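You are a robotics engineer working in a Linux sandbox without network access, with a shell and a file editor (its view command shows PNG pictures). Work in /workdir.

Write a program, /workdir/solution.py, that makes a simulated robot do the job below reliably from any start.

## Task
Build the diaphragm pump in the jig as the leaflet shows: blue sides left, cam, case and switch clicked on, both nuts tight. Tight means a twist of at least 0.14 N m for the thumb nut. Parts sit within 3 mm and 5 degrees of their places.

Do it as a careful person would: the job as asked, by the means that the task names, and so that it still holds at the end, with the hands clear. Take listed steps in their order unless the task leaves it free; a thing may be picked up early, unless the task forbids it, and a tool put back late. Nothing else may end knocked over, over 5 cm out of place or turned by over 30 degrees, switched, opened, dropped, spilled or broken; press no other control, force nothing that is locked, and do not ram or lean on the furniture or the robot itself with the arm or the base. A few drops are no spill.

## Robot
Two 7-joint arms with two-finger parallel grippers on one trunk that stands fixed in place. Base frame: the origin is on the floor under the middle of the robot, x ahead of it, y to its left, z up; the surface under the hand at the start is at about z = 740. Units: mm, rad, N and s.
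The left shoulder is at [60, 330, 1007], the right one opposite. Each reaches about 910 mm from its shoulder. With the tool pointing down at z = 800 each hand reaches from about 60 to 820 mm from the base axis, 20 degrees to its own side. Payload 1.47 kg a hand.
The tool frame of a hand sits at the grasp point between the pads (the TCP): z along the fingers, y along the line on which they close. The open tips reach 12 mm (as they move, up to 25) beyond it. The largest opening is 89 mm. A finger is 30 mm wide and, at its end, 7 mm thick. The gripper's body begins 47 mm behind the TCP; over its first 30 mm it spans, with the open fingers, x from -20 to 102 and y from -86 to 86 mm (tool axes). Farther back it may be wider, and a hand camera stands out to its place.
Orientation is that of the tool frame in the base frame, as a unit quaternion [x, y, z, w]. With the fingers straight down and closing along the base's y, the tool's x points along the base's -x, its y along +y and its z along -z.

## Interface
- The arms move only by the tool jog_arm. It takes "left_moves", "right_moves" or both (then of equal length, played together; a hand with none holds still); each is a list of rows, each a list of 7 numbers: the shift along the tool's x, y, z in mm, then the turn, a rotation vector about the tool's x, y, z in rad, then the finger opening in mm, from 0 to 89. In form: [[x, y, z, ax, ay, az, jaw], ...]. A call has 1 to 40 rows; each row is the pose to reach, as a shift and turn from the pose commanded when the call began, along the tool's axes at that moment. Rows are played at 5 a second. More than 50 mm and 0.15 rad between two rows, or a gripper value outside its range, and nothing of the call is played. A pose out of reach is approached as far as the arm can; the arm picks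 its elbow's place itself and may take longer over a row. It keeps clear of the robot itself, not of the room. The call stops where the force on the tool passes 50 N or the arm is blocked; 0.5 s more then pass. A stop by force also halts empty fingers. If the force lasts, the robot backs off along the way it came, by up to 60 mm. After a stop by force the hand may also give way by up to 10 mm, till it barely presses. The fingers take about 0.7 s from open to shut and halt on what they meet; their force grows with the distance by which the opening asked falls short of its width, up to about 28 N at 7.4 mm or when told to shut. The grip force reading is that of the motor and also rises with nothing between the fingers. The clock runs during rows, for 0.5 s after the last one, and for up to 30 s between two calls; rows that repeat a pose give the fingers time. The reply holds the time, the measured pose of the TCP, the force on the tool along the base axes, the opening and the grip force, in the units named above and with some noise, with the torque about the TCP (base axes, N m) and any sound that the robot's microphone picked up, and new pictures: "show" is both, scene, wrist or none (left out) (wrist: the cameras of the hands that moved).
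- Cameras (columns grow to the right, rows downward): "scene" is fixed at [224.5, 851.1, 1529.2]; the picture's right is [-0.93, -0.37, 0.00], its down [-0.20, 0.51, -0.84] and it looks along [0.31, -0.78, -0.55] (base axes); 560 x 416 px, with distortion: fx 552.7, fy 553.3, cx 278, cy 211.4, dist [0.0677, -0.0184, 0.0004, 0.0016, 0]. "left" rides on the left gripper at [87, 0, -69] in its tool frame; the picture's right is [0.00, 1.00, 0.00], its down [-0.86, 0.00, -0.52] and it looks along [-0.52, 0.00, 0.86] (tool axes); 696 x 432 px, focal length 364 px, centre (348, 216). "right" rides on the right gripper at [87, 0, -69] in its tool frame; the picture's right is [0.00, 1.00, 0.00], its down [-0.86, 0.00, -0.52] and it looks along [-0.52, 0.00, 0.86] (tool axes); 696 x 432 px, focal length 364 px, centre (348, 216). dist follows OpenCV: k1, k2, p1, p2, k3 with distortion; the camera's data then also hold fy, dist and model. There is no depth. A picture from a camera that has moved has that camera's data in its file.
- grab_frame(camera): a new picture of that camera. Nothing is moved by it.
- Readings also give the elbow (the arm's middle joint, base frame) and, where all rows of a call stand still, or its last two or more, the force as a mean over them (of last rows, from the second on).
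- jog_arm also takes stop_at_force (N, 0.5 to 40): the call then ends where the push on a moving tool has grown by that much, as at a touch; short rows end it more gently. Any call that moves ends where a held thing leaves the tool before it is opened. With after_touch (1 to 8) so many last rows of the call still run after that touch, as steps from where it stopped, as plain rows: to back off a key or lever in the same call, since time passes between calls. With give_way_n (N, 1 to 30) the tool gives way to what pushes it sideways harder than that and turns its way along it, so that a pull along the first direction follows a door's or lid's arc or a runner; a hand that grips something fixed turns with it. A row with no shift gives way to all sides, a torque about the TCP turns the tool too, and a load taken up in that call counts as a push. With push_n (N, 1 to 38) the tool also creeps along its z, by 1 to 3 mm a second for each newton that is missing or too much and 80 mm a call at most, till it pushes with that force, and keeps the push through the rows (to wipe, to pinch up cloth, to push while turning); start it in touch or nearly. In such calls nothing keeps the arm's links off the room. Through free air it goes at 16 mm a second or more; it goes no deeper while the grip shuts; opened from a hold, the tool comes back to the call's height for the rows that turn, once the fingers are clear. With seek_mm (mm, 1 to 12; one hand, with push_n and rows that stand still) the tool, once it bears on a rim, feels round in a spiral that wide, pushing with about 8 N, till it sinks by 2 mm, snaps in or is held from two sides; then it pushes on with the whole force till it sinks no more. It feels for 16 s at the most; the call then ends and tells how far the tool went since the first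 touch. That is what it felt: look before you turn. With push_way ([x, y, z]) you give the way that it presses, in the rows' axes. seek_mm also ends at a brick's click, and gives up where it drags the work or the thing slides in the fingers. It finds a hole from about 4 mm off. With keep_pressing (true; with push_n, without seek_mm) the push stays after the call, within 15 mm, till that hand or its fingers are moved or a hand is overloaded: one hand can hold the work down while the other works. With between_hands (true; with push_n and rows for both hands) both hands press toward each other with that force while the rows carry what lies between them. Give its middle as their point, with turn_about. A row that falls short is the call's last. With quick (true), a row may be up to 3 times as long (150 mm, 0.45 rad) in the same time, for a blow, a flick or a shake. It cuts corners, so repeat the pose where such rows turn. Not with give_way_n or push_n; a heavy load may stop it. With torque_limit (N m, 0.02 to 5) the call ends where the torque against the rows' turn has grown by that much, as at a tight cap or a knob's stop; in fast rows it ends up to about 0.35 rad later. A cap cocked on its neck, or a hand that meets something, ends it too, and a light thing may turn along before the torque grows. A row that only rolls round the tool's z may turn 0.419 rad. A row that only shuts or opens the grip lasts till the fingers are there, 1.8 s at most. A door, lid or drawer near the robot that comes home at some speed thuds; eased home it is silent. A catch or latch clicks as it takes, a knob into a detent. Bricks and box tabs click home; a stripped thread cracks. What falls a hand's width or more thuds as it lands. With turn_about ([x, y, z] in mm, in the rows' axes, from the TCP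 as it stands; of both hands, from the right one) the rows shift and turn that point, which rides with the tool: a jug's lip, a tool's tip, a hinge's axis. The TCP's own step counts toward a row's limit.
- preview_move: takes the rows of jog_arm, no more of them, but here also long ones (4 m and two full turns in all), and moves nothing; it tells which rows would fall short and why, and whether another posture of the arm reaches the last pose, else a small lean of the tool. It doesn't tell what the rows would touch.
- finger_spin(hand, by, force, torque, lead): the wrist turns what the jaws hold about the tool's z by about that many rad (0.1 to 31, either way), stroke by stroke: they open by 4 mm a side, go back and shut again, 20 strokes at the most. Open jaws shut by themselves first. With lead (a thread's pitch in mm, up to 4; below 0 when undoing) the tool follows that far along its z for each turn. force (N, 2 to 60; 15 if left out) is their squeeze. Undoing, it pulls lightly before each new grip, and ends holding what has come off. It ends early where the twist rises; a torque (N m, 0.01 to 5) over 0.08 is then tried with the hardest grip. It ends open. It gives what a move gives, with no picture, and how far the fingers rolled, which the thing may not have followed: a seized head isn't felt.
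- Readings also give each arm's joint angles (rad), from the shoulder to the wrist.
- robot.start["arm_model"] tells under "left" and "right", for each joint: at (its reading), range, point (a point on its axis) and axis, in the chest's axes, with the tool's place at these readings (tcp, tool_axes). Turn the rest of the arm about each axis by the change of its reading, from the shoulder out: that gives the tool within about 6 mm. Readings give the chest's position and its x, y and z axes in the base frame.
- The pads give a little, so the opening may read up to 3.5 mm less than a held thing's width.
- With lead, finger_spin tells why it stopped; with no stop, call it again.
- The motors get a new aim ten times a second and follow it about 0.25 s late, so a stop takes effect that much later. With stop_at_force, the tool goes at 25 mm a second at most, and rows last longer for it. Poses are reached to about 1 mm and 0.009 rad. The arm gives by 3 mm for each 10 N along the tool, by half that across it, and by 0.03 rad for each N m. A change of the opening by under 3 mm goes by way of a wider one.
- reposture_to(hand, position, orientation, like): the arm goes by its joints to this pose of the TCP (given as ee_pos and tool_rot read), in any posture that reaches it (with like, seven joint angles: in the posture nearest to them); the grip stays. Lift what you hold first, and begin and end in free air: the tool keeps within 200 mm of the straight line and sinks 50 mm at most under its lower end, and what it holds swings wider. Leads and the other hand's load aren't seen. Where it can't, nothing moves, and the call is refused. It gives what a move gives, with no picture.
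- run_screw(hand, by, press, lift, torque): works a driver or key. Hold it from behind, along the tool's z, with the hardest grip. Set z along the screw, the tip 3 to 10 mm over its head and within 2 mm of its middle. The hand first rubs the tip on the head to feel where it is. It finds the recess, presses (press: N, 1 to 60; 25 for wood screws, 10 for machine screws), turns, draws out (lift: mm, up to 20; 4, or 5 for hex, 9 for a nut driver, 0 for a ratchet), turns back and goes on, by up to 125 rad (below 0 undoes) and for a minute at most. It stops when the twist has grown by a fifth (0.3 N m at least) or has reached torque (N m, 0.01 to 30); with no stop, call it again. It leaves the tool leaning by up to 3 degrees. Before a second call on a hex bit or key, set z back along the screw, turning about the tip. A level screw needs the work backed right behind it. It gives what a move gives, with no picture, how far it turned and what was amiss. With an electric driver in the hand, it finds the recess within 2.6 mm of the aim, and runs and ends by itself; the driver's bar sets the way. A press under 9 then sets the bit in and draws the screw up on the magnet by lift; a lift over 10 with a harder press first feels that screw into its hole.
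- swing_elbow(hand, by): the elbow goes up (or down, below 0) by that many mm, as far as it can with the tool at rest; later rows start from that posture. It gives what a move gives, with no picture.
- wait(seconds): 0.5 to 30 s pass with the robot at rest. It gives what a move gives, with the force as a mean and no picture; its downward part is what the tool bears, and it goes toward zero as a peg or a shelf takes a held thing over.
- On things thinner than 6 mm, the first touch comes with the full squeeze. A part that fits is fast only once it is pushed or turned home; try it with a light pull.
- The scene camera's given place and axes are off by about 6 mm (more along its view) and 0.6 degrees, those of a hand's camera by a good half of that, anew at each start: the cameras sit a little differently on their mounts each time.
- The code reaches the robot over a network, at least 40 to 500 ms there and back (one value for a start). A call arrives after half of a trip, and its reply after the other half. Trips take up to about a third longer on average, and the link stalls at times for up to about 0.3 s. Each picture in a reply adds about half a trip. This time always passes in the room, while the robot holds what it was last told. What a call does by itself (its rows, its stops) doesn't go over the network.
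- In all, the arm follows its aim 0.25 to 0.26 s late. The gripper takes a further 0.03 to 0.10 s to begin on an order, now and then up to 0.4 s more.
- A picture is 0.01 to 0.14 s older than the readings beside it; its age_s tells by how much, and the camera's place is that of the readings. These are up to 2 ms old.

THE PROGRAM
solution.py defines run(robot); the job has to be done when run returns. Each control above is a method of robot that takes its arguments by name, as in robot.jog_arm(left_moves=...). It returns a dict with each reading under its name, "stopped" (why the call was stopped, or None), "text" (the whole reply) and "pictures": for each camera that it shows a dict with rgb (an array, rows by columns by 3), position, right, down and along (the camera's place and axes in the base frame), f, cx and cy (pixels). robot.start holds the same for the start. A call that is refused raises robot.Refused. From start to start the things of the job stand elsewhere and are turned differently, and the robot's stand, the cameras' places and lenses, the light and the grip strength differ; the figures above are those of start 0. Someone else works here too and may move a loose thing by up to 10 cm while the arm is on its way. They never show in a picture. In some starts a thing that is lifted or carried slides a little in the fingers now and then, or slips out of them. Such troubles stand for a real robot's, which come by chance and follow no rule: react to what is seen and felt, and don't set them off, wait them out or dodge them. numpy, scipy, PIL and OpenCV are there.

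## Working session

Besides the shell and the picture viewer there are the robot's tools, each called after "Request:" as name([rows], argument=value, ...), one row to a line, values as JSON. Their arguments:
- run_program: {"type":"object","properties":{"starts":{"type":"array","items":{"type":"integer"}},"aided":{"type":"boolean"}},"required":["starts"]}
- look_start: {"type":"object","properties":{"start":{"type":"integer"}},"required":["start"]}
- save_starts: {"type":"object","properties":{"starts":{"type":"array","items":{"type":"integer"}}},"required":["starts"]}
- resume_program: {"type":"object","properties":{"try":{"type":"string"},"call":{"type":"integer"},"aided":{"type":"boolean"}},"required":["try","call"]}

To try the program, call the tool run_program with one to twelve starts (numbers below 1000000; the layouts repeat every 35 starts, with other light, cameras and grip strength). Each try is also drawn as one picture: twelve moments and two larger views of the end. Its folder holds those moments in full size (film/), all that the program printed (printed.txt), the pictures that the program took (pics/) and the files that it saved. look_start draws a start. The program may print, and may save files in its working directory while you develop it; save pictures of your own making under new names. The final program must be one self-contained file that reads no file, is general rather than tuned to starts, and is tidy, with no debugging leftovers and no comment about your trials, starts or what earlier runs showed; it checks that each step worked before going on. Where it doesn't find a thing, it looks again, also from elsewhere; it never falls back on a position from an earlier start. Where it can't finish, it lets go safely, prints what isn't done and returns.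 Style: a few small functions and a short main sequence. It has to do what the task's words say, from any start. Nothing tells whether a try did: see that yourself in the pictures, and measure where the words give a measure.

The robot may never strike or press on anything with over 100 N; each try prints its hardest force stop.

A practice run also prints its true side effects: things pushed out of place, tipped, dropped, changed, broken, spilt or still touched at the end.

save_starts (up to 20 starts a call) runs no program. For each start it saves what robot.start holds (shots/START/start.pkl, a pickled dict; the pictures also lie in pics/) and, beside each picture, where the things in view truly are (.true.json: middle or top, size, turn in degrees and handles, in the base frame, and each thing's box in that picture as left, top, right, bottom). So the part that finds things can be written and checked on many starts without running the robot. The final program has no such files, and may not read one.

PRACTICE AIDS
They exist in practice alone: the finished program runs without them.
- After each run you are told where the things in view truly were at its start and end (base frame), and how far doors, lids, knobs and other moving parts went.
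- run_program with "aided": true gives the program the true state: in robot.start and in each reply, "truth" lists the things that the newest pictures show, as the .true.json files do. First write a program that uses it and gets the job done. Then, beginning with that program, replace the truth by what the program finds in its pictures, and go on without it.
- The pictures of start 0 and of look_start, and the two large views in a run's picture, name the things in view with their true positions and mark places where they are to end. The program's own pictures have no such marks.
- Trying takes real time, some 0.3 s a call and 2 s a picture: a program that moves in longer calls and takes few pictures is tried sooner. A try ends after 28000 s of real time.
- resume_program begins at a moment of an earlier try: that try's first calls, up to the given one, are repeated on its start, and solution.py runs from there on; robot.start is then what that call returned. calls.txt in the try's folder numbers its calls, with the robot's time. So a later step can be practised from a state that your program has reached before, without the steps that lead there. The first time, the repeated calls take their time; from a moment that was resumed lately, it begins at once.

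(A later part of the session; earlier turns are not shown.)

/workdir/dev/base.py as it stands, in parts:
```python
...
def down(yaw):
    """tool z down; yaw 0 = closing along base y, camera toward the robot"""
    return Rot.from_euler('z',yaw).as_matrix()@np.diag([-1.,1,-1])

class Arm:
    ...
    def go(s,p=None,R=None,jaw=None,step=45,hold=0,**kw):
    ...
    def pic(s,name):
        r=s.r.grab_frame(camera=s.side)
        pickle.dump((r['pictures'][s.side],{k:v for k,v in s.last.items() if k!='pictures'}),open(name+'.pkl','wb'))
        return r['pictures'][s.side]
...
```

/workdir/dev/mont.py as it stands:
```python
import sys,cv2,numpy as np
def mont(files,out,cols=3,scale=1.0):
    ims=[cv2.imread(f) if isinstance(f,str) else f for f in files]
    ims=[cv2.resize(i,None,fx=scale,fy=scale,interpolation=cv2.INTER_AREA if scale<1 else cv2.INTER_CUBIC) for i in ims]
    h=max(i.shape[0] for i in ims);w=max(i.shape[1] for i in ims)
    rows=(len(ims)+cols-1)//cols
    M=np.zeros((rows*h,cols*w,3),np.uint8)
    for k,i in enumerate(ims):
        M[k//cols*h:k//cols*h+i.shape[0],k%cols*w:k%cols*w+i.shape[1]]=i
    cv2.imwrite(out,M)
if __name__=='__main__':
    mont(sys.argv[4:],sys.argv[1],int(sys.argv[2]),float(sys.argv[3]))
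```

```bash
cd /workdir; ls runs/003_start0 runs/003_start0/*/; cat runs/003_start0/calls.txt | cut -c1-200; python3 -c "
import pickle,cv2,sys
sys.path.insert(0,'dev')
from mont import mont
ims=[pickle.load(open(f'runs/003_start0/leaf{k}.pkl','rb'))[0]['rgb'][::-1,::-1,::-1].copy() for k in range(7)]
mont(ims[:1],'view/a.png',1,2.3)
mont(ims[1:],'view/b.png',2,1.3)
"
```

```text
runs/003_start0:
calls.txt
film
film.png
leaf0.pkl
leaf1.pkl
leaf2.pkl
leaf3.pkl
leaf4.pkl
leaf5.pkl
leaf6.pkl
pics
printed.txt
solution.py

runs/003_start0/film/:
00_0s.png
01_0s.png
02_12s.png
03_12s.png
04_12s.png
05_19s.png
06_19s.png
07_25s.png
08_25s.png
09_25s.png
10_26s.png
11_26s.png

runs/003_start0/pics/:
000_left.json
000_left.png
000_right.json
000_right.png
000_scene.json
000_scene.png
003_right.json
003_right.png
006_right.json
006_right.png
008_right.json
008_right.png
010_right.json
010_right.png
013_right.json
013_right.png
015_right.json
015_right.png
018_right.json
018_right.png
1 1.9 s jog_arm
2 4.3 s jog_arm
3 4.4 s grab_frame
4 11.6 s jog_arm
5 11.7 s grab_frame
6 12.8 s jog_arm
7 12.9 s grab_frame
8 13.9 s jog_arm
9 14.1 s grab_frame
10 19.0 s jog_arm
11 19.1 s grab_frame
12 23.5 s jog_arm
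13 23.6 s grab_frame
14 25.3 s jog_arm
15 25.4 s grab_frame
```

View /workdir/view/a.png

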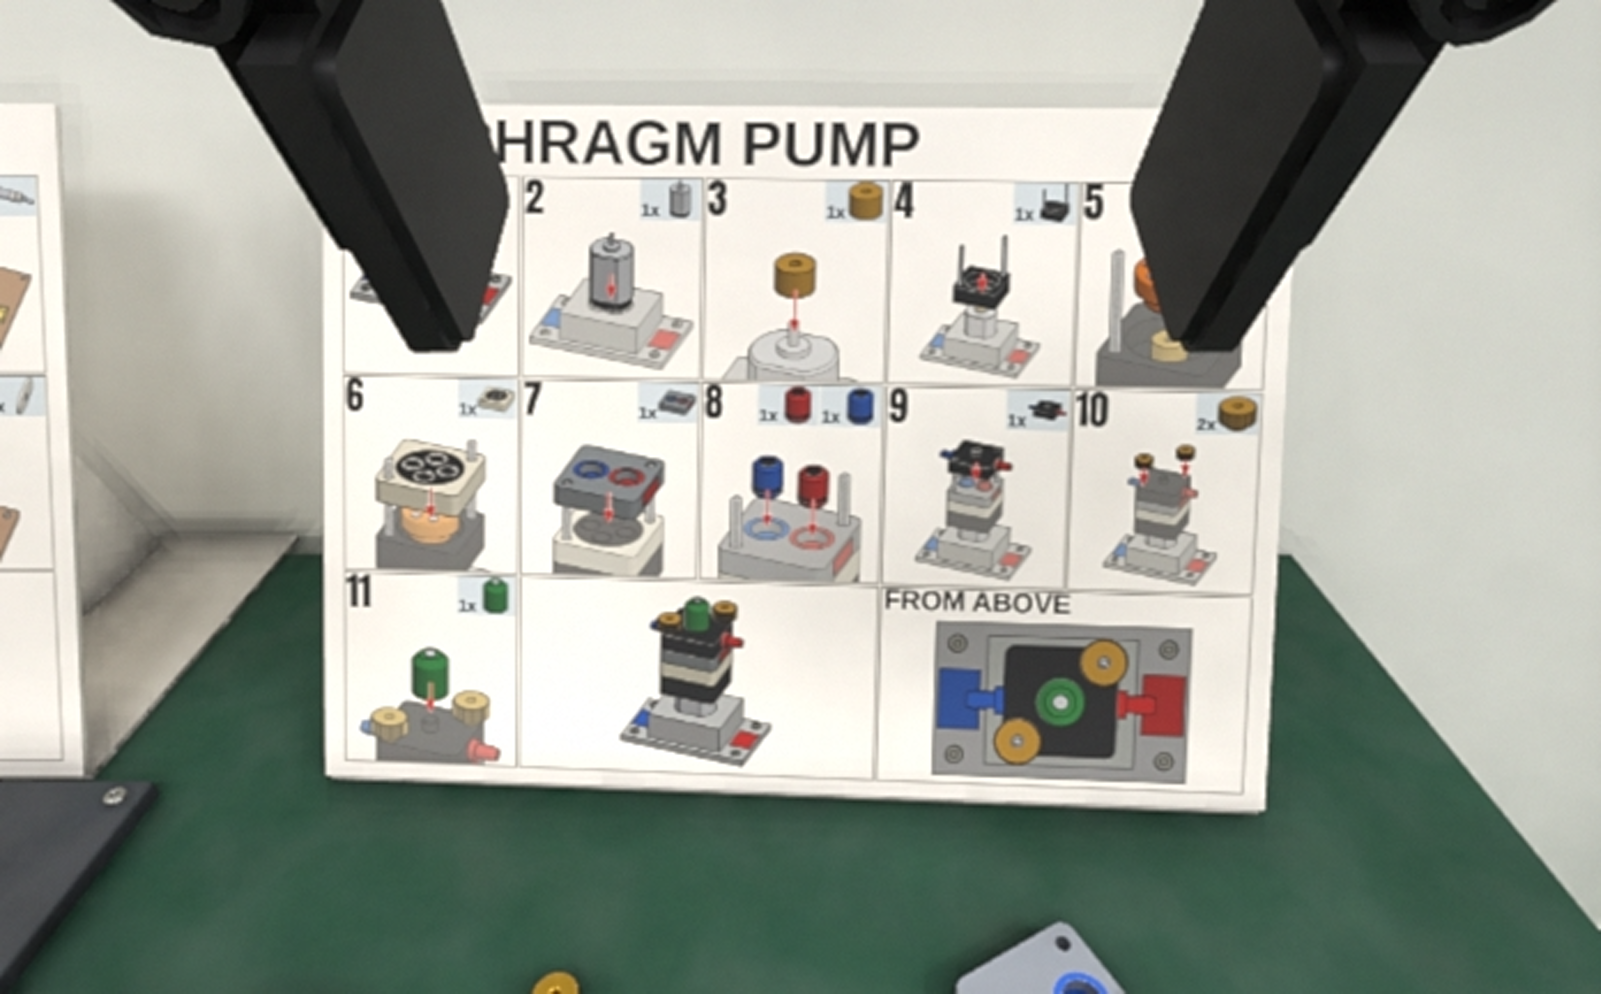

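View /workdir/view/b.png

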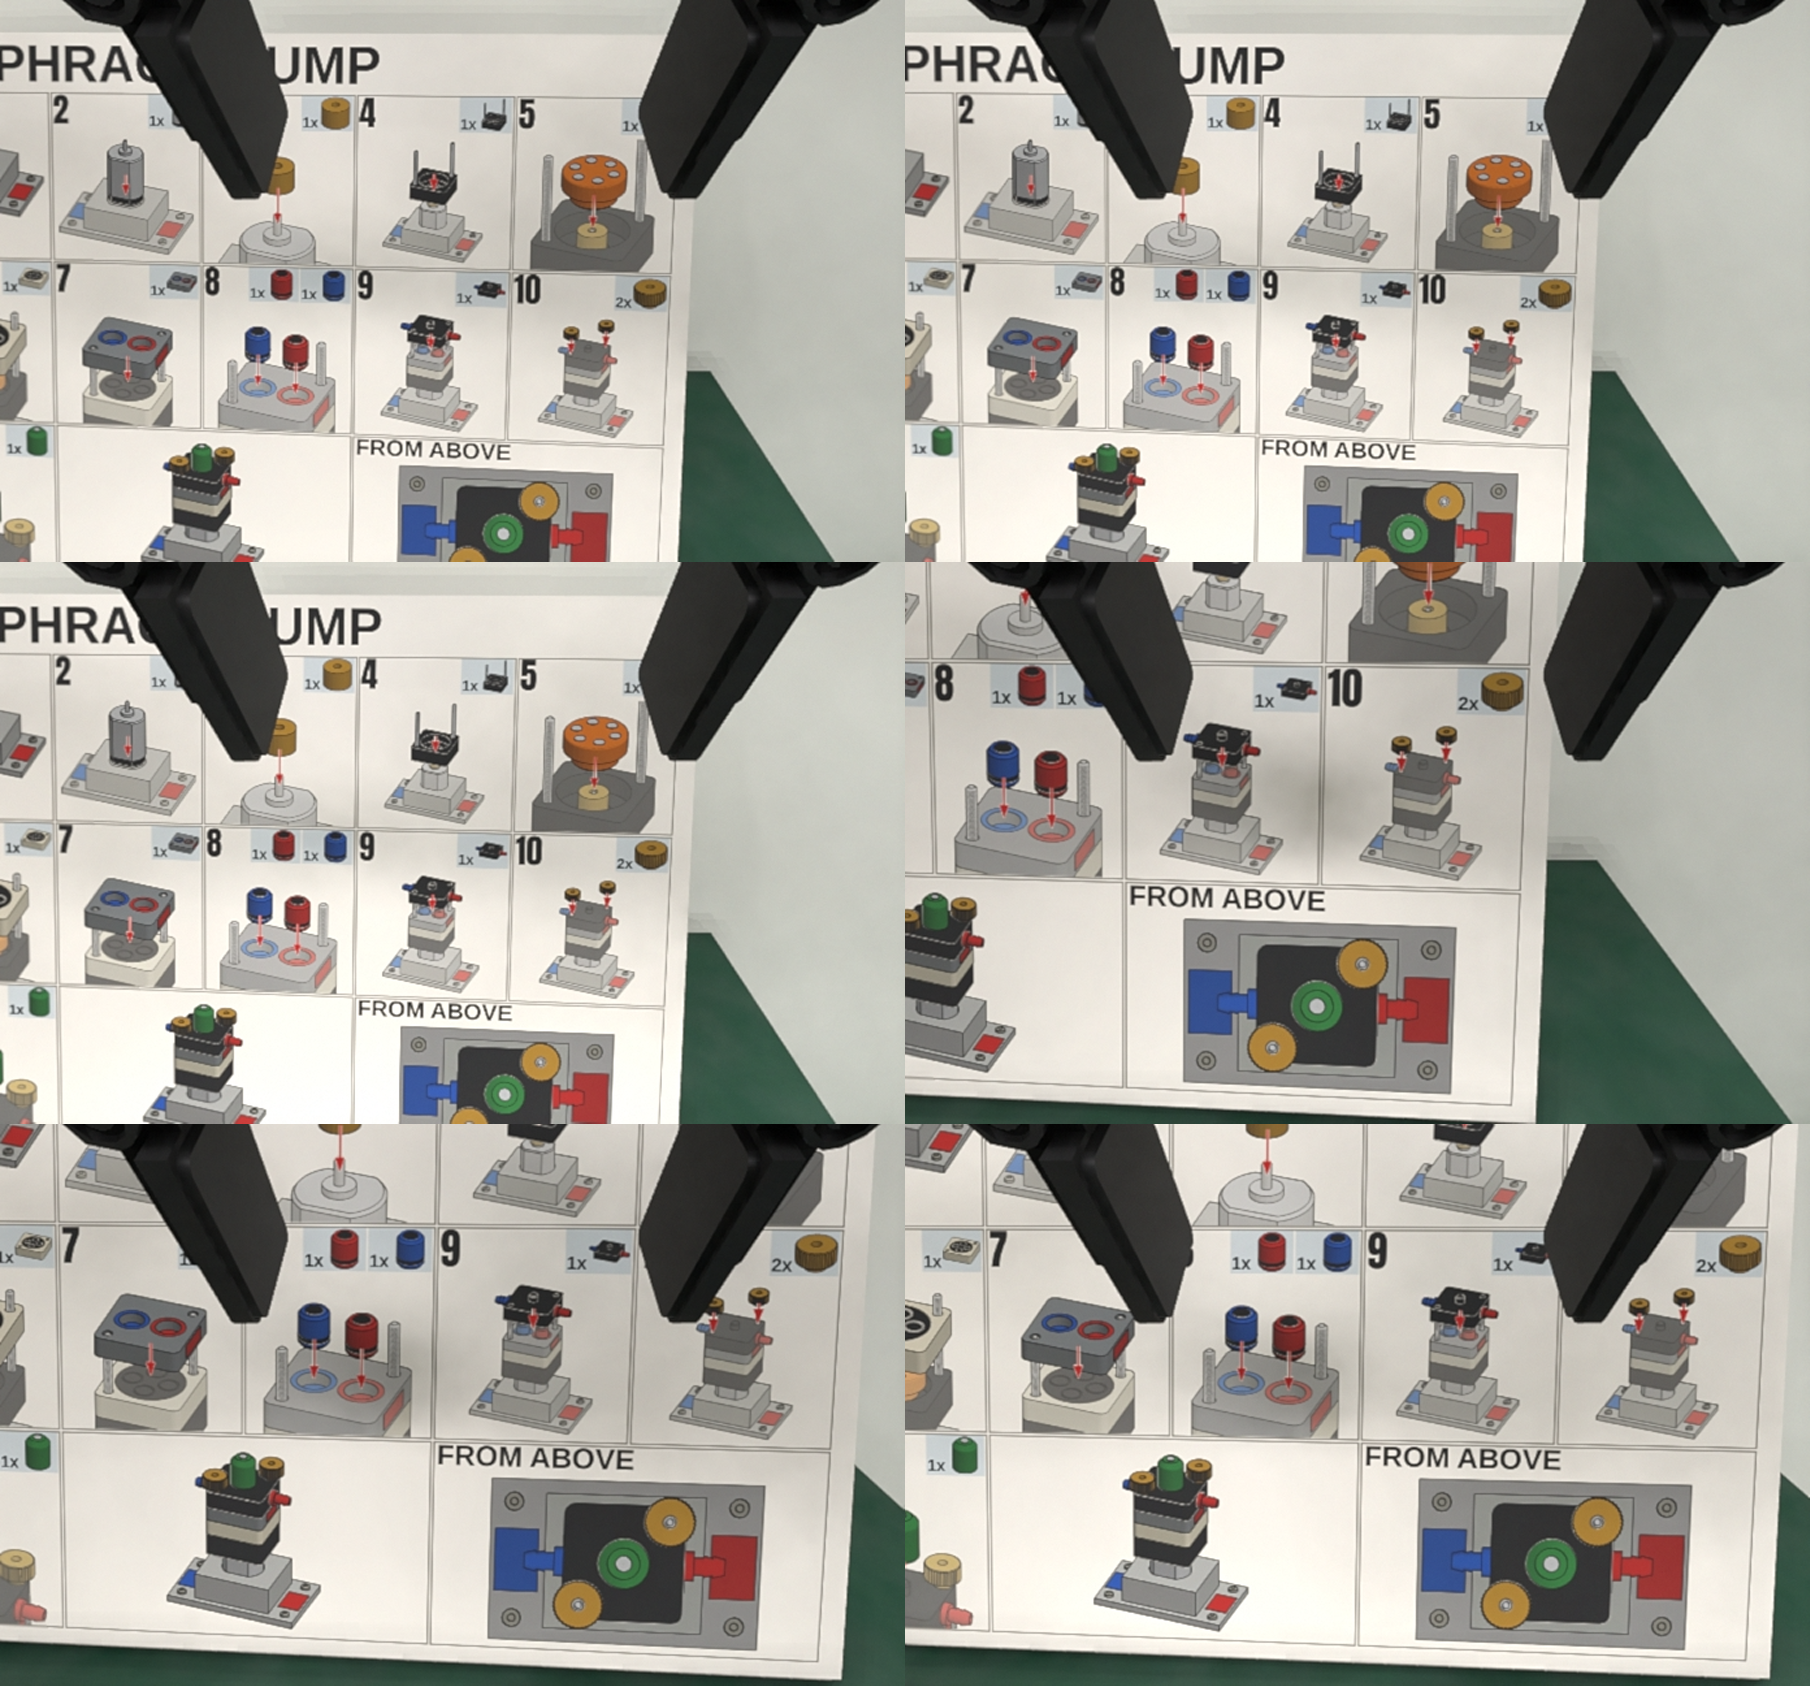

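```bash
cd /workdir; cat dev/base.py > solution.py; cat >> solution.py <<'E'
def run(robot):
    L=Arm(robot,'left');Rr=Arm(robot,'right')
    T=robot.start['truth']; print(type(T), T if not isinstance(T,list) else T[:2])
    T=T['things'] if isinstance(T,dict) else T
    things=[(t['name'].replace(' ','_')+str(i),t['centre']) for i,t in enumerate(T[:12])]+[('jig',[665,-15,760])]
    L.go([350,420,1020])
    for A,sel in ((Rr,[t for t in things if t[1][1]<20]),(L,[t for t in things if t[1][1]>=20])):
        for n,c in sel:
            for k,yaw in enumerate((0,0.9 if A is Rr else -0.9)):
                R=down(yaw)
                p=np.array([c[0],c[1],max(c[2]+55,832 if 'jig' in n or 'crank' in n or 'motor' in n or 'cam' in n else 0)])
                if k==0: 
                    A.go([*A.p[:2],860]);A.go([*p[:2],860],R)
                A.go(p,R,hold=2);A.pic(f'{n}_{k}')
        A.go([*A.p[:2],900])
        A.go([350,-420 if A is Rr else 420,1020],down(0))
E
```

```text
(no output)
```

Request:
run_program(starts=[0], aided=true)

```text
start 0: the program ran to its end; ended at 106 s after 83 calls; force stops 0; side effects: none; picture: runs/004_start0/film.png
truly, at the start (base frame, mm): large motor middle [715.0, 124.0, 772.0], turned 113.0 degrees; wobble plate middle [430.0, -7.0, 748.0], turned 107.0 degrees; diaphragm holder middle [521.0, 93.0, 747.0], turned 146.0 degrees; valve plate middle [747.0, -146.0, 746.0], turned 117.0 degrees; blue inlet valve middle [587.0, 5.0, 748.0], turned 171.0 degrees; red outlet valve middle [517.0, 0.0, 748.0], turned -25.0 degrees; pump head middle [673.0, -258.0, 751.0], turned -154.0 degrees; brass cam middle [754.0, 30.0, 745.0], turned 76.0 degrees; crank case middle [625.0, 106.0, 775.0], turned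 34.0 degrees; thumb nut middle [534.0, -88.0, 747.0], turned -44.0 degrees; thumb nut middle [591.0, -129.0, 747.0], turned 128.0 degrees; pressure switch middle [562.0, -219.0, 753.0], turned -111.0 degrees; piped intake weight middle [707.0, 264.0, 757.0], turned 90.0 degrees; short intake tube middle [712.0, 315.0, 760.0]; piped bottle collar middle [743.0, 342.0, 770.0], turned -90.0 degrees; leaded lamp plate middle [767.0, 305.0, 770.0], turned -90.0 degrees
truly, at the end (base frame, mm): large motor middle [715.0, 124.0, 772.0], turned 113.0 degrees; wobble plate middle [372.0, -71.0, 748.0], turned 120.0 degrees; diaphragm holder middle [521.0, 93.0, 747.0], turned 146.0 degrees; valve plate middle [747.0, -146.0, 746.0], turned 117.0 degrees; blue inlet valve middle [587.0, 5.0, 748.0], turned 171.0 degrees; red outlet valve middle [517.0, 0.0, 748.0], turned -25.0 degrees; pump head middle [673.0, -258.0, 751.0], turned -154.0 degrees; brass cam middle [754.0, 30.0, 745.0], turned 76.0 degrees; crank case middle [625.0, 106.0, 775.0], turned 34.0 degrees; thumb nut middle [534.0, -88.0, 747.0], turned -44.0 degrees; thumb nut middle [591.0, -129.0, 747.0], turned 128.0 degrees; pressure switch middle [562.0, -219.0, 753.0], turned -111.0 degrees; leaded battery cell middle [717.0, 438.0, 765.0], turned -180.0 degrees
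<class 'list'> [{'name': 'large motor', 'centre': [715.0, 124.0, 772.0], 'size': [35.0, 30.0, 64.0], 'yaw': 113.0, 'tilt': 0, 'foot_top_z': [740.0, 804.0]}, {'name': 'wobble plate', 'centre': [430.0, -7.0, 748.0], 'size': [34.0, 34.0, 17.0], 'yaw': 107.0, 'tilt': 0, 'foot_top_z': [740.0, 757.0]}]
STOP None [ -1.3  -1.6 -19.9]
STOP None [  0.4  -1.  -14.2]
STOP None [  0.3  -0.1 -53.4]
STOP None [-0.6  0.9 -7.9]
STOP None [-62.7  17.6  -0.7]
STOP None [-61.9  18.   26. ]
STOP None [-60.6  17.9  26.5]
```

```bash
cd /workdir; cat > dev/v1.py <<'E'
import pickle,cv2,sys,glob
sys.path.insert(0,'dev')
from mont import mont
fs=sorted(glob.glob('runs/004_start0/*.pkl'))
ims=[]
for f in fs:
    p,r=pickle.load(open(f,'rb'))
    im=p['rgb'][::-1,::-1,::-1].copy()
    c=cv2.resize(im[110:330,238:458],None,fx=2,fy=2,interpolation=cv2.INTER_CUBIC)
    cv2.putText(c,f.split('/')[-1],(3,15),0,.5,(255,255,255))
    ims.append(c)
    print(f,p['position'],[l for l in r['text'].split('\n') if 'reach' in l or 'allow' in l])
mont(ims[:12],'view/a.png',4,1);mont(ims[12:],'view/b.png',4,1)
E
python3 dev/v1.py
```

```text
runs/004_start0/blue_inlet_valve4_0.pkl [501.7   5.5 870.6] ["right joints allow a turn about the tool's z of: [5.061, -1.047]"]
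runs/004_start0/blue_inlet_valve4_1.pkl [535.1 -62.8 871.3] ["right joints allow a turn about the tool's z of: [5.934, -0.175]"]
runs/004_start0/brass_cam7_0.pkl [607.4  68.5 927.6] ['left hand out of reach, approached as far as the arm can: row 1 (row 1: joint 1 at its end (1 is at the shoulder); short by 35.0 mm and 0.105 rad)', "left joints allow a turn about the tool's z of: [0.349, -5.585]"]
runs/004_start0/brass_cam7_1.pkl [608.9  69.9 926.9] ['left hand out of reach, approached as far as the arm can: row 1 (row 1: joint 1 at its end (1 is at the shoulder); short by 13.0 mm and 0.122 rad)', "left joints allow a turn about the tool's z of: [0.349, -5.585]"]
runs/004_start0/crank_case8_0.pkl [538.6 106.6 900.7] ["left joints allow a turn about the tool's z of: [0.873, -5.236]"]
runs/004_start0/crank_case8_1.pkl [570.7 173.9 901.6] ["left joints allow a turn about the tool's z of: [0.0, -6.109]"]
runs/004_start0/diaphragm_holder2_0.pkl [434.6  94.5 870.1] ["left joints allow a turn about the tool's z of: [1.047, -4.887]"]
runs/004_start0/diaphragm_holder2_1.pkl [467.6 161.5 870. ] ["left joints allow a turn about the tool's z of: [0.175, -5.76]"]
runs/004_start0/jig_0.pkl [579.9 -15.6 900.1] ["right joints allow a turn about the tool's z of: [5.236, -0.698]"]
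runs/004_start0/jig_1.pkl [608.5 -79.2 900.4] ["right joints allow a turn about the tool's z of: [6.109, 0.0]"]
runs/004_start0/large_motor0_0.pkl [627.8 123.  901.6] ["left joints allow a turn about the tool's z of: [0.524, -5.585]"]
runs/004_start0/large_motor0_1.pkl [646.6 177.3 901.3] ['left hand out of reach, approached as far as the arm can: row 6 (row 6: joint 7 at its end (1 is at the shoulder); short by 0.0 mm and 0.122 rad)', "left joints allow a turn about the tool's z of: [0.0, -6.109]"]
runs/004_start0/pressure_switch11_0.pkl [ 475.7 -217.2  875.8] ["right joints allow a turn about the tool's z of: [5.236, -0.873]"]
runs/004_start0/pressure_switch11_1.pkl [ 508.9 -285.9  876.1] ["right joints allow a turn about the tool's z of: [6.109, 0.0]"]
runs/004_start0/pump_head6_0.pkl [ 588.6 -257.5  874.7] ["right joints allow a turn about the tool's z of: [5.411, -0.524]"]
runs/004_start0/pump_head6_1.pkl [ 605.9 -312.3  874.9] ['right hand out of reach, approached as far as the arm can: row 6 (row 6: joint 7 at its end (1 is at the shoulder); short by 0.0 mm and 0.105 rad)', "right joints allow a turn about the tool's z of: [6.109, 0.0]"]
runs/004_start0/red_outlet_valve5_0.pkl [4.320e+02 6.000e-01 8.722e+02] ["right joints allow a turn about the tool's z of: [4.712, -1.222]"]
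runs/004_start0/red_outlet_valve5_1.pkl [465.  -67.1 871.2] ["right joints allow a turn about the tool's z of: [5.76, -0.349]"]
runs/004_start0/thumb_nut10_0.pkl [ 506.1 -128.   870. ] ["right joints allow a turn about the tool's z of: [5.061, -0.873]"]
runs/004_start0/thumb_nut10_1.pkl [ 538.  -196.   870.3] ["right joints allow a turn about the tool's z of: [5.934, 0.0]"]
runs/004_start0/thumb_nut9_0.pkl [448.6 -86.4 869.9] ["right joints allow a turn about the tool's z of: [4.887, -1.047]"]
runs/004_start0/thumb_nut9_1.pkl [ 480.9 -154.7  870.8] ["right joints allow a turn about the tool's z of: [5.76, -0.175]"]
runs/004_start0/valve_plate3_0.pkl [ 660.8 -146.1  869. ] ["right joints allow a turn about the tool's z of: [5.934, -0.349]"]
runs/004_start0/valve_plate3_1.pkl [ 671.9 -189.3  868.6] ['right hand out of reach, approached as far as the arm can: row 5 (row 5: joint 7 at its end (1 is at the shoulder); short by 0.0 mm and 0.14 rad)', "right joints allow a turn about the tool's z of: [6.109, 0.0]"]
runs/004_start0/wobble_plate1_0.pkl [344.1  -7.7 871.4] ["right joints allow a turn about the tool's z of: [5.411, -1.396]"]
runs/004_start0/wobble_plate1_1.pkl [376.8 -75.5 871.4] ["right joints allow a turn about the tool's z of: [6.283, -0.349]"]
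```

View /workdir/view/a.png

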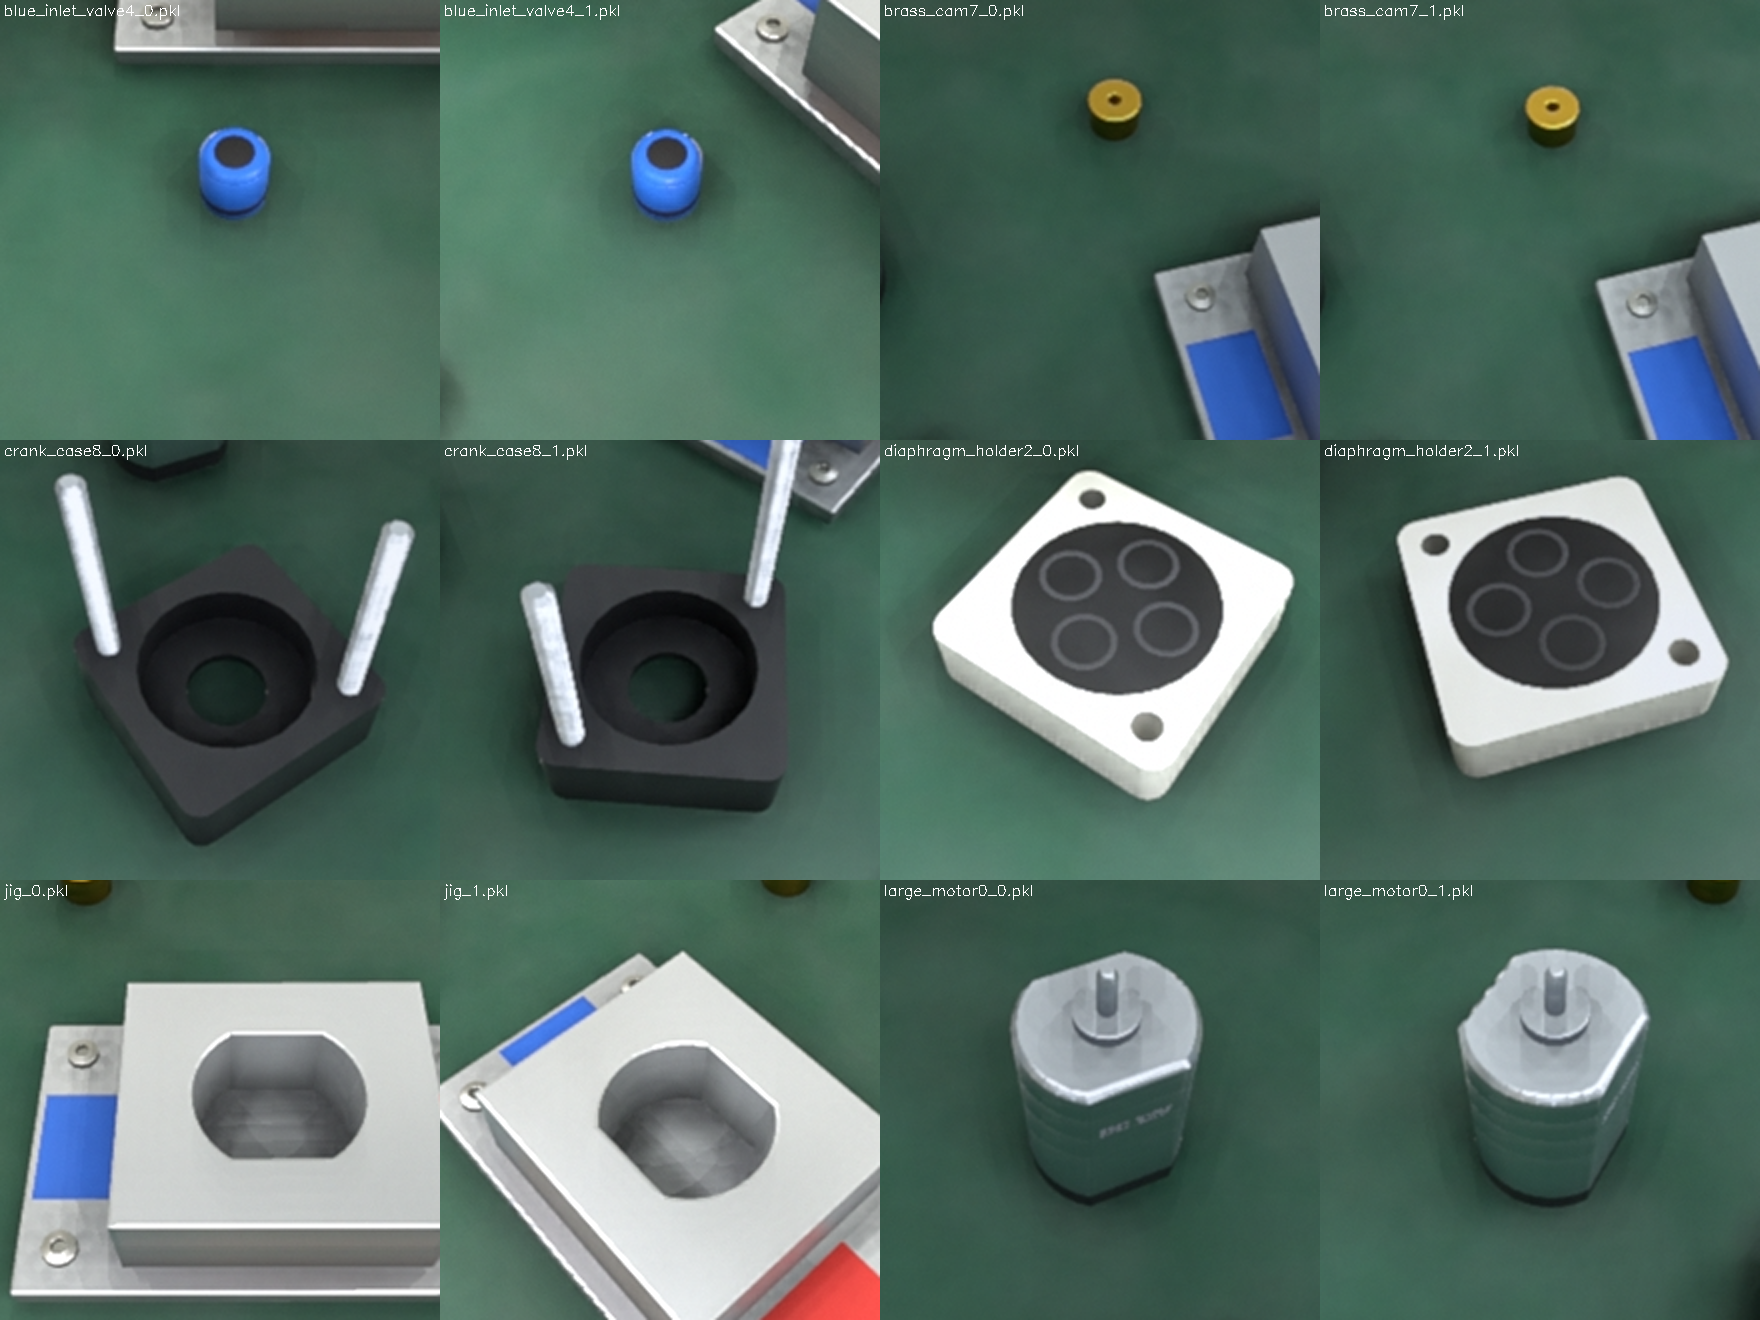

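View /workdir/view/b.png

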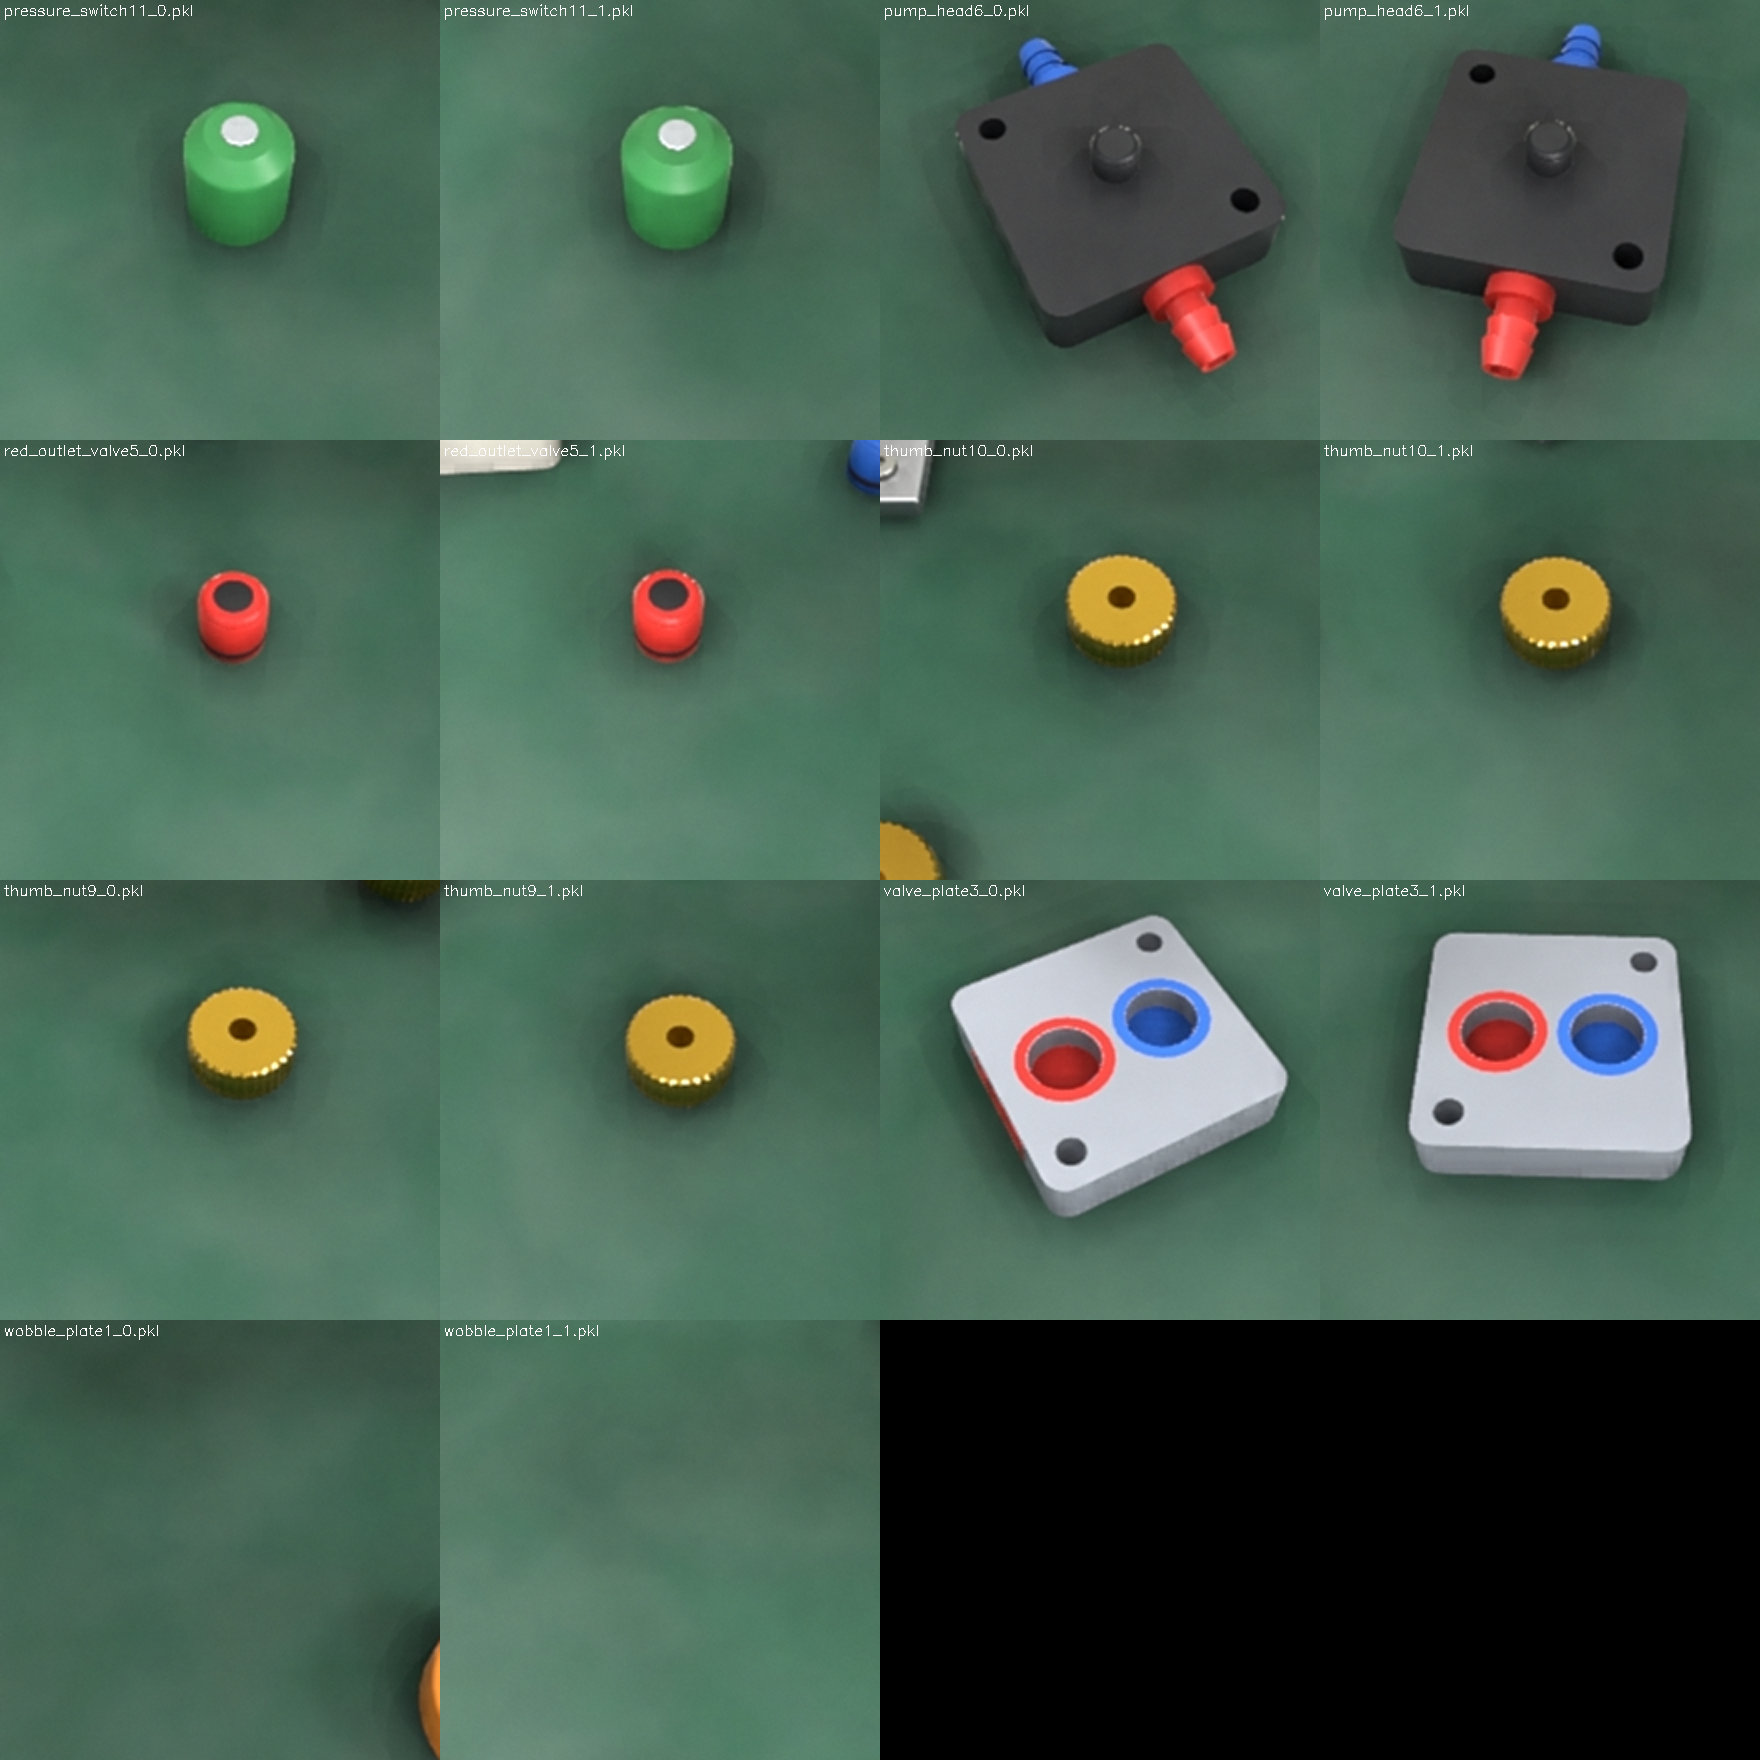

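```bash
cd /workdir; python3 dev/mont.py view/a.png 5 0.52 $(for s in $(seq 0 34); do echo shots/$s/pics/000_right.png; done)
cat > dev/v2.py <<'E'
import pickle,glob,numpy as np
from scipy.spatial.transform import Rotation as Rot
np.set_printoptions(precision=4,suppress=True,linewidth=150)
for s in range(0,8):
    d=pickle.load(open(f'shots/{s}/start.pkl','rb'))
    for side in ('left','right'):
        p=d['pictures'][side];R=Rot.from_quat(d[side+'_tool_rot']).as_matrix()
        print(s,side,R.T@(p['position']-d[side+'_ee_pos']),R.T@p['along'],p['f'],p['cx'],p['cy'],p.get('dist'),d[side+'_joint angles'])
for f in sorted(glob.glob('runs/004_start0/*.pkl')):
    p,r=pickle.load(open(f,'rb'))
    print(f[15:30],r['left_joint angles'],r['right_joint angles'])
E
python3 dev/v2.py
```

```text
0 left [ 86.6  -0.5 -69.3] [-0.5165 -0.0014  0.8563] 363.6 348.0 216.0 None [0.686, -0.251, -0.246, 2.149, -0.065, 1.237, -2.674]
0 right [ 85.4628   0.     -68.6711] [-0.5157 -0.0015  0.8567] 363.6 348.0 216.0 None [-1.368, 0.454, 1.712, 1.918, -0.464, 1.318, -2.658]
1 left [ 86.7   0.1 -69.2] [-0.5165  0.0004  0.8563] 363.6 348.0 216.0 None [0.953, -0.457, -0.719, 2.208, -0.307, 1.302, -2.77]
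1 right [ 86.2  -0.8 -68. ] [-0.5165  0.0008  0.8564] 363.6 348.0 216.0 None [0.464, -0.049, 0.091, 1.854, 0.005, 1.339, -2.59]
2 left [ 86.9   0.1 -69.2] [-0.5175  0.0004  0.8557] 363.6 348.0 216.0 None [1.025, -0.522, -0.379, 2.119, -0.185, 1.513, -2.438]
2 right [ 85.864   -0.8    -68.0719] [-0.5166 -0.0001  0.8562] 363.6 348.0 216.0 None [1.445, -0.485, -0.841, 2.044, -0.36, 1.443, -2.429]
3 left [ 86.7   0.  -69.4] [-0.517  -0.0017  0.856 ] 363.6 348.0 216.0 None [0.696, -0.187, -0.225, 2.122, -0.044, 1.201, -2.651]
3 right [ 86.5014  -0.627  -68.4   ] [-0.5177 -0.0025  0.8556] 363.6 348.0 216.0 None [1.328, -0.698, -0.731, 2.1, -0.443, 1.597, -2.429]
4 left [ 86.9      0.0738 -69.1   ] [-0.518  -0.0013  0.8553] 363.6 348.0 216.0 None [0.691, -0.188, -0.229, 2.162, -0.045, 1.162, -2.656]
4 right [ 86.2  -1.  -68.8] [-0.518  -0.0007  0.8554] 363.6 348.0 216.0 None [1.585, -0.557, -1.08, 2.155, -0.504, 1.307, -2.424]
5 left [ 86.8   0.4 -69.3] [-0.5176  0.0003  0.8556] 363.6 348.0 216.0 None [0.641, -0.435, -0.288, 2.217, -0.122, 1.346, -2.735]
5 right [ 87.4  -0.7 -68.2] [-0.5175  0.      0.8557] 363.6 348.0 216.0 None [1.449, -0.382, -0.867, 2.063, -0.297, 1.342, -2.456]
6 left [ 86.9  -0.2 -69.1] [-0.5182 -0.0007  0.8552] 363.6 348.0 216.0 None [0.651, -0.367, -0.257, 2.04, -0.093, 1.457, -2.721]
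6 right [ 86.1  -0.9 -68.4] [-0.5185 -0.0009  0.8551] 363.6 348.0 216.0 None [1.745, -0.616, -1.225, 2.04, -0.588, 1.375, -2.423]
7 left [ 86.7613   0.0737 -69.4737] [-0.5157  0.0018  0.8567] 363.6 348.0 216.0 None [1.573, -0.511, -1.169, 2.126, -0.492, 1.269, -2.527]
7 right [ 86.4  -0.7 -68.6] [-0.5164  0.0025  0.8563] 363.6 348.0 216.0 None [1.044, -0.194, -0.534, 2.093, -0.105, 1.218, -2.588]
/blue_inlet_val [0.604, -0.812, -0.654, 2.4, -0.463, 1.452, -2.964] [-0.239, 1.587, 1.7, 1.422, -1.607, 1.698, -1.962]
/blue_inlet_val [0.606, -0.812, -0.656, 2.4, -0.463, 1.452, -2.964] [-0.243, 1.58, 1.695, 1.422, -1.6, 1.691, -2.861]
/brass_cam7_0.p [3.07, -1.391, -1.585, 0.881, -1.422, 1.672, -2.564] [-1.574, 1.646, 2.417, 2.285, -0.993, 2.234, -2.264]
/brass_cam7_1.p [3.063, -1.393, -1.583, 0.892, -1.426, 1.663, -2.578] [-1.574, 1.646, 2.417, 2.285, -0.993, 2.234, -2.264]
/crank_case8_0. [2.646, -1.421, -1.538, 1.504, -1.424, 1.609, -2.126] [-1.574, 1.646, 2.417, 2.286, -0.993, 2.234, -2.264]
/crank_case8_1. [2.648, -1.438, -1.518, 1.503, -1.44, 1.63, -3.019] [-1.574, 1.646, 2.417, 2.286, -0.993, 2.234, -2.264]
/diaphragm_hold [2.471, -1.532, -1.492, 1.934, -1.511, 1.627, -1.873] [-1.574, 1.646, 2.417, 2.285, -0.993, 2.234, -2.264]
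/diaphragm_hold [2.477, -1.541, -1.487, 1.929, -1.513, 1.635, -2.773] [-1.574, 1.646, 2.417, 2.285, -0.993, 2.234, -2.264]
/jig_0.pkl [0.604, -0.812, -0.654, 2.4, -0.463, 1.452, -2.964] [-0.089, 1.457, 1.604, 1.014, -1.489, 1.656, -2.213]
/jig_1.pkl [0.604, -0.812, -0.654, 2.4, -0.463, 1.452, -2.964] [-0.082, 1.475, 1.635, 1.009, -1.524, 1.679, -3.056]
/large_motor0_0 [3.025, -1.1, -2.269, 1.012, -0.782, 1.323, -2.524] [-1.574, 1.646, 2.417, 2.285, -0.993, 2.234, -2.264]
/large_motor0_1 [2.906, -1.475, -1.504, 0.969, -1.529, 1.679, -3.061] [-1.573, 1.646, 2.417, 2.285, -0.993, 2.234, -2.264]
/pressure_switc [0.604, -0.812, -0.654, 2.4, -0.463, 1.452, -2.964] [-0.925, 1.541, 1.672, 1.943, -1.508, 1.655, -2.117]
/pressure_switc [0.604, -0.812, -0.654, 2.4, -0.463, 1.452, -2.964] [-0.927, 1.546, 1.676, 1.943, -1.51, 1.658, -3.021]
/pump_head6_0.p [0.606, -0.812, -0.654, 2.4, -0.463, 1.452, -2.964] [-0.709, 1.593, 1.717, 1.457, -1.611, 1.716, -2.396]
/pump_head6_1.p [0.604, -0.812, -0.656, 2.4, -0.463, 1.452, -2.964] [-0.719, 1.574, 1.695, 1.464, -1.588, 1.696, -3.06]
/red_outlet_val [0.604, -0.813, -0.656, 2.4, -0.463, 1.452, -2.964] [-0.372, 1.59, 1.695, 1.724, -1.571, 1.7, -1.791]
/red_outlet_val [0.604, -0.812, -0.656, 2.4, -0.463, 1.452, -2.964] [-0.374, 1.587, 1.689, 1.726, -1.569, 1.693, -2.686]
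/thumb_nut10_0. [0.604, -0.812, -0.654, 2.4, -0.463, 1.452, -2.964] [-0.63, 1.545, 1.653, 1.709, -1.532, 1.646, -2.058]
/thumb_nut10_1. [0.604, -0.812, -0.654, 2.4, -0.463, 1.452, -2.964] [-0.63, 1.552, 1.66, 1.709, -1.538, 1.656, -2.955]
/thumb_nut9_0.p [0.604, -0.812, -0.654, 2.4, -0.463, 1.452, -2.964] [-0.618, 1.564, 1.669, 1.864, -1.532, 1.663, -1.89]
/thumb_nut9_1.p [0.604, -0.812, -0.656, 2.4, -0.463, 1.452, -2.964] [-0.618, 1.566, 1.672, 1.864, -1.534, 1.669, -2.789]
/valve_plate3_0 [0.606, -0.812, -0.656, 2.4, -0.463, 1.452, -2.964] [-0.026, 1.23, 0.778, 0.766, -0.749, 1.342, -2.642]
/valve_plate3_1 [0.606, -0.812, -0.656, 2.4, -0.461, 1.452, -2.964] [-0.126, 1.494, 1.541, 0.716, -1.496, 1.611, -3.063]
/wobble_plate1_ [0.604, -0.812, -0.656, 2.4, -0.463, 1.452, -2.964] [-0.295, 0.621, 1.077, 2.107, -0.745, 0.859, -1.909]
/wobble_plate1_ [0.604, -0.812, -0.656, 2.4, -0.463, 1.452, -2.964] [-0.384, 0.747, 1.199, 2.094, -0.89, 0.946, -2.721]
```

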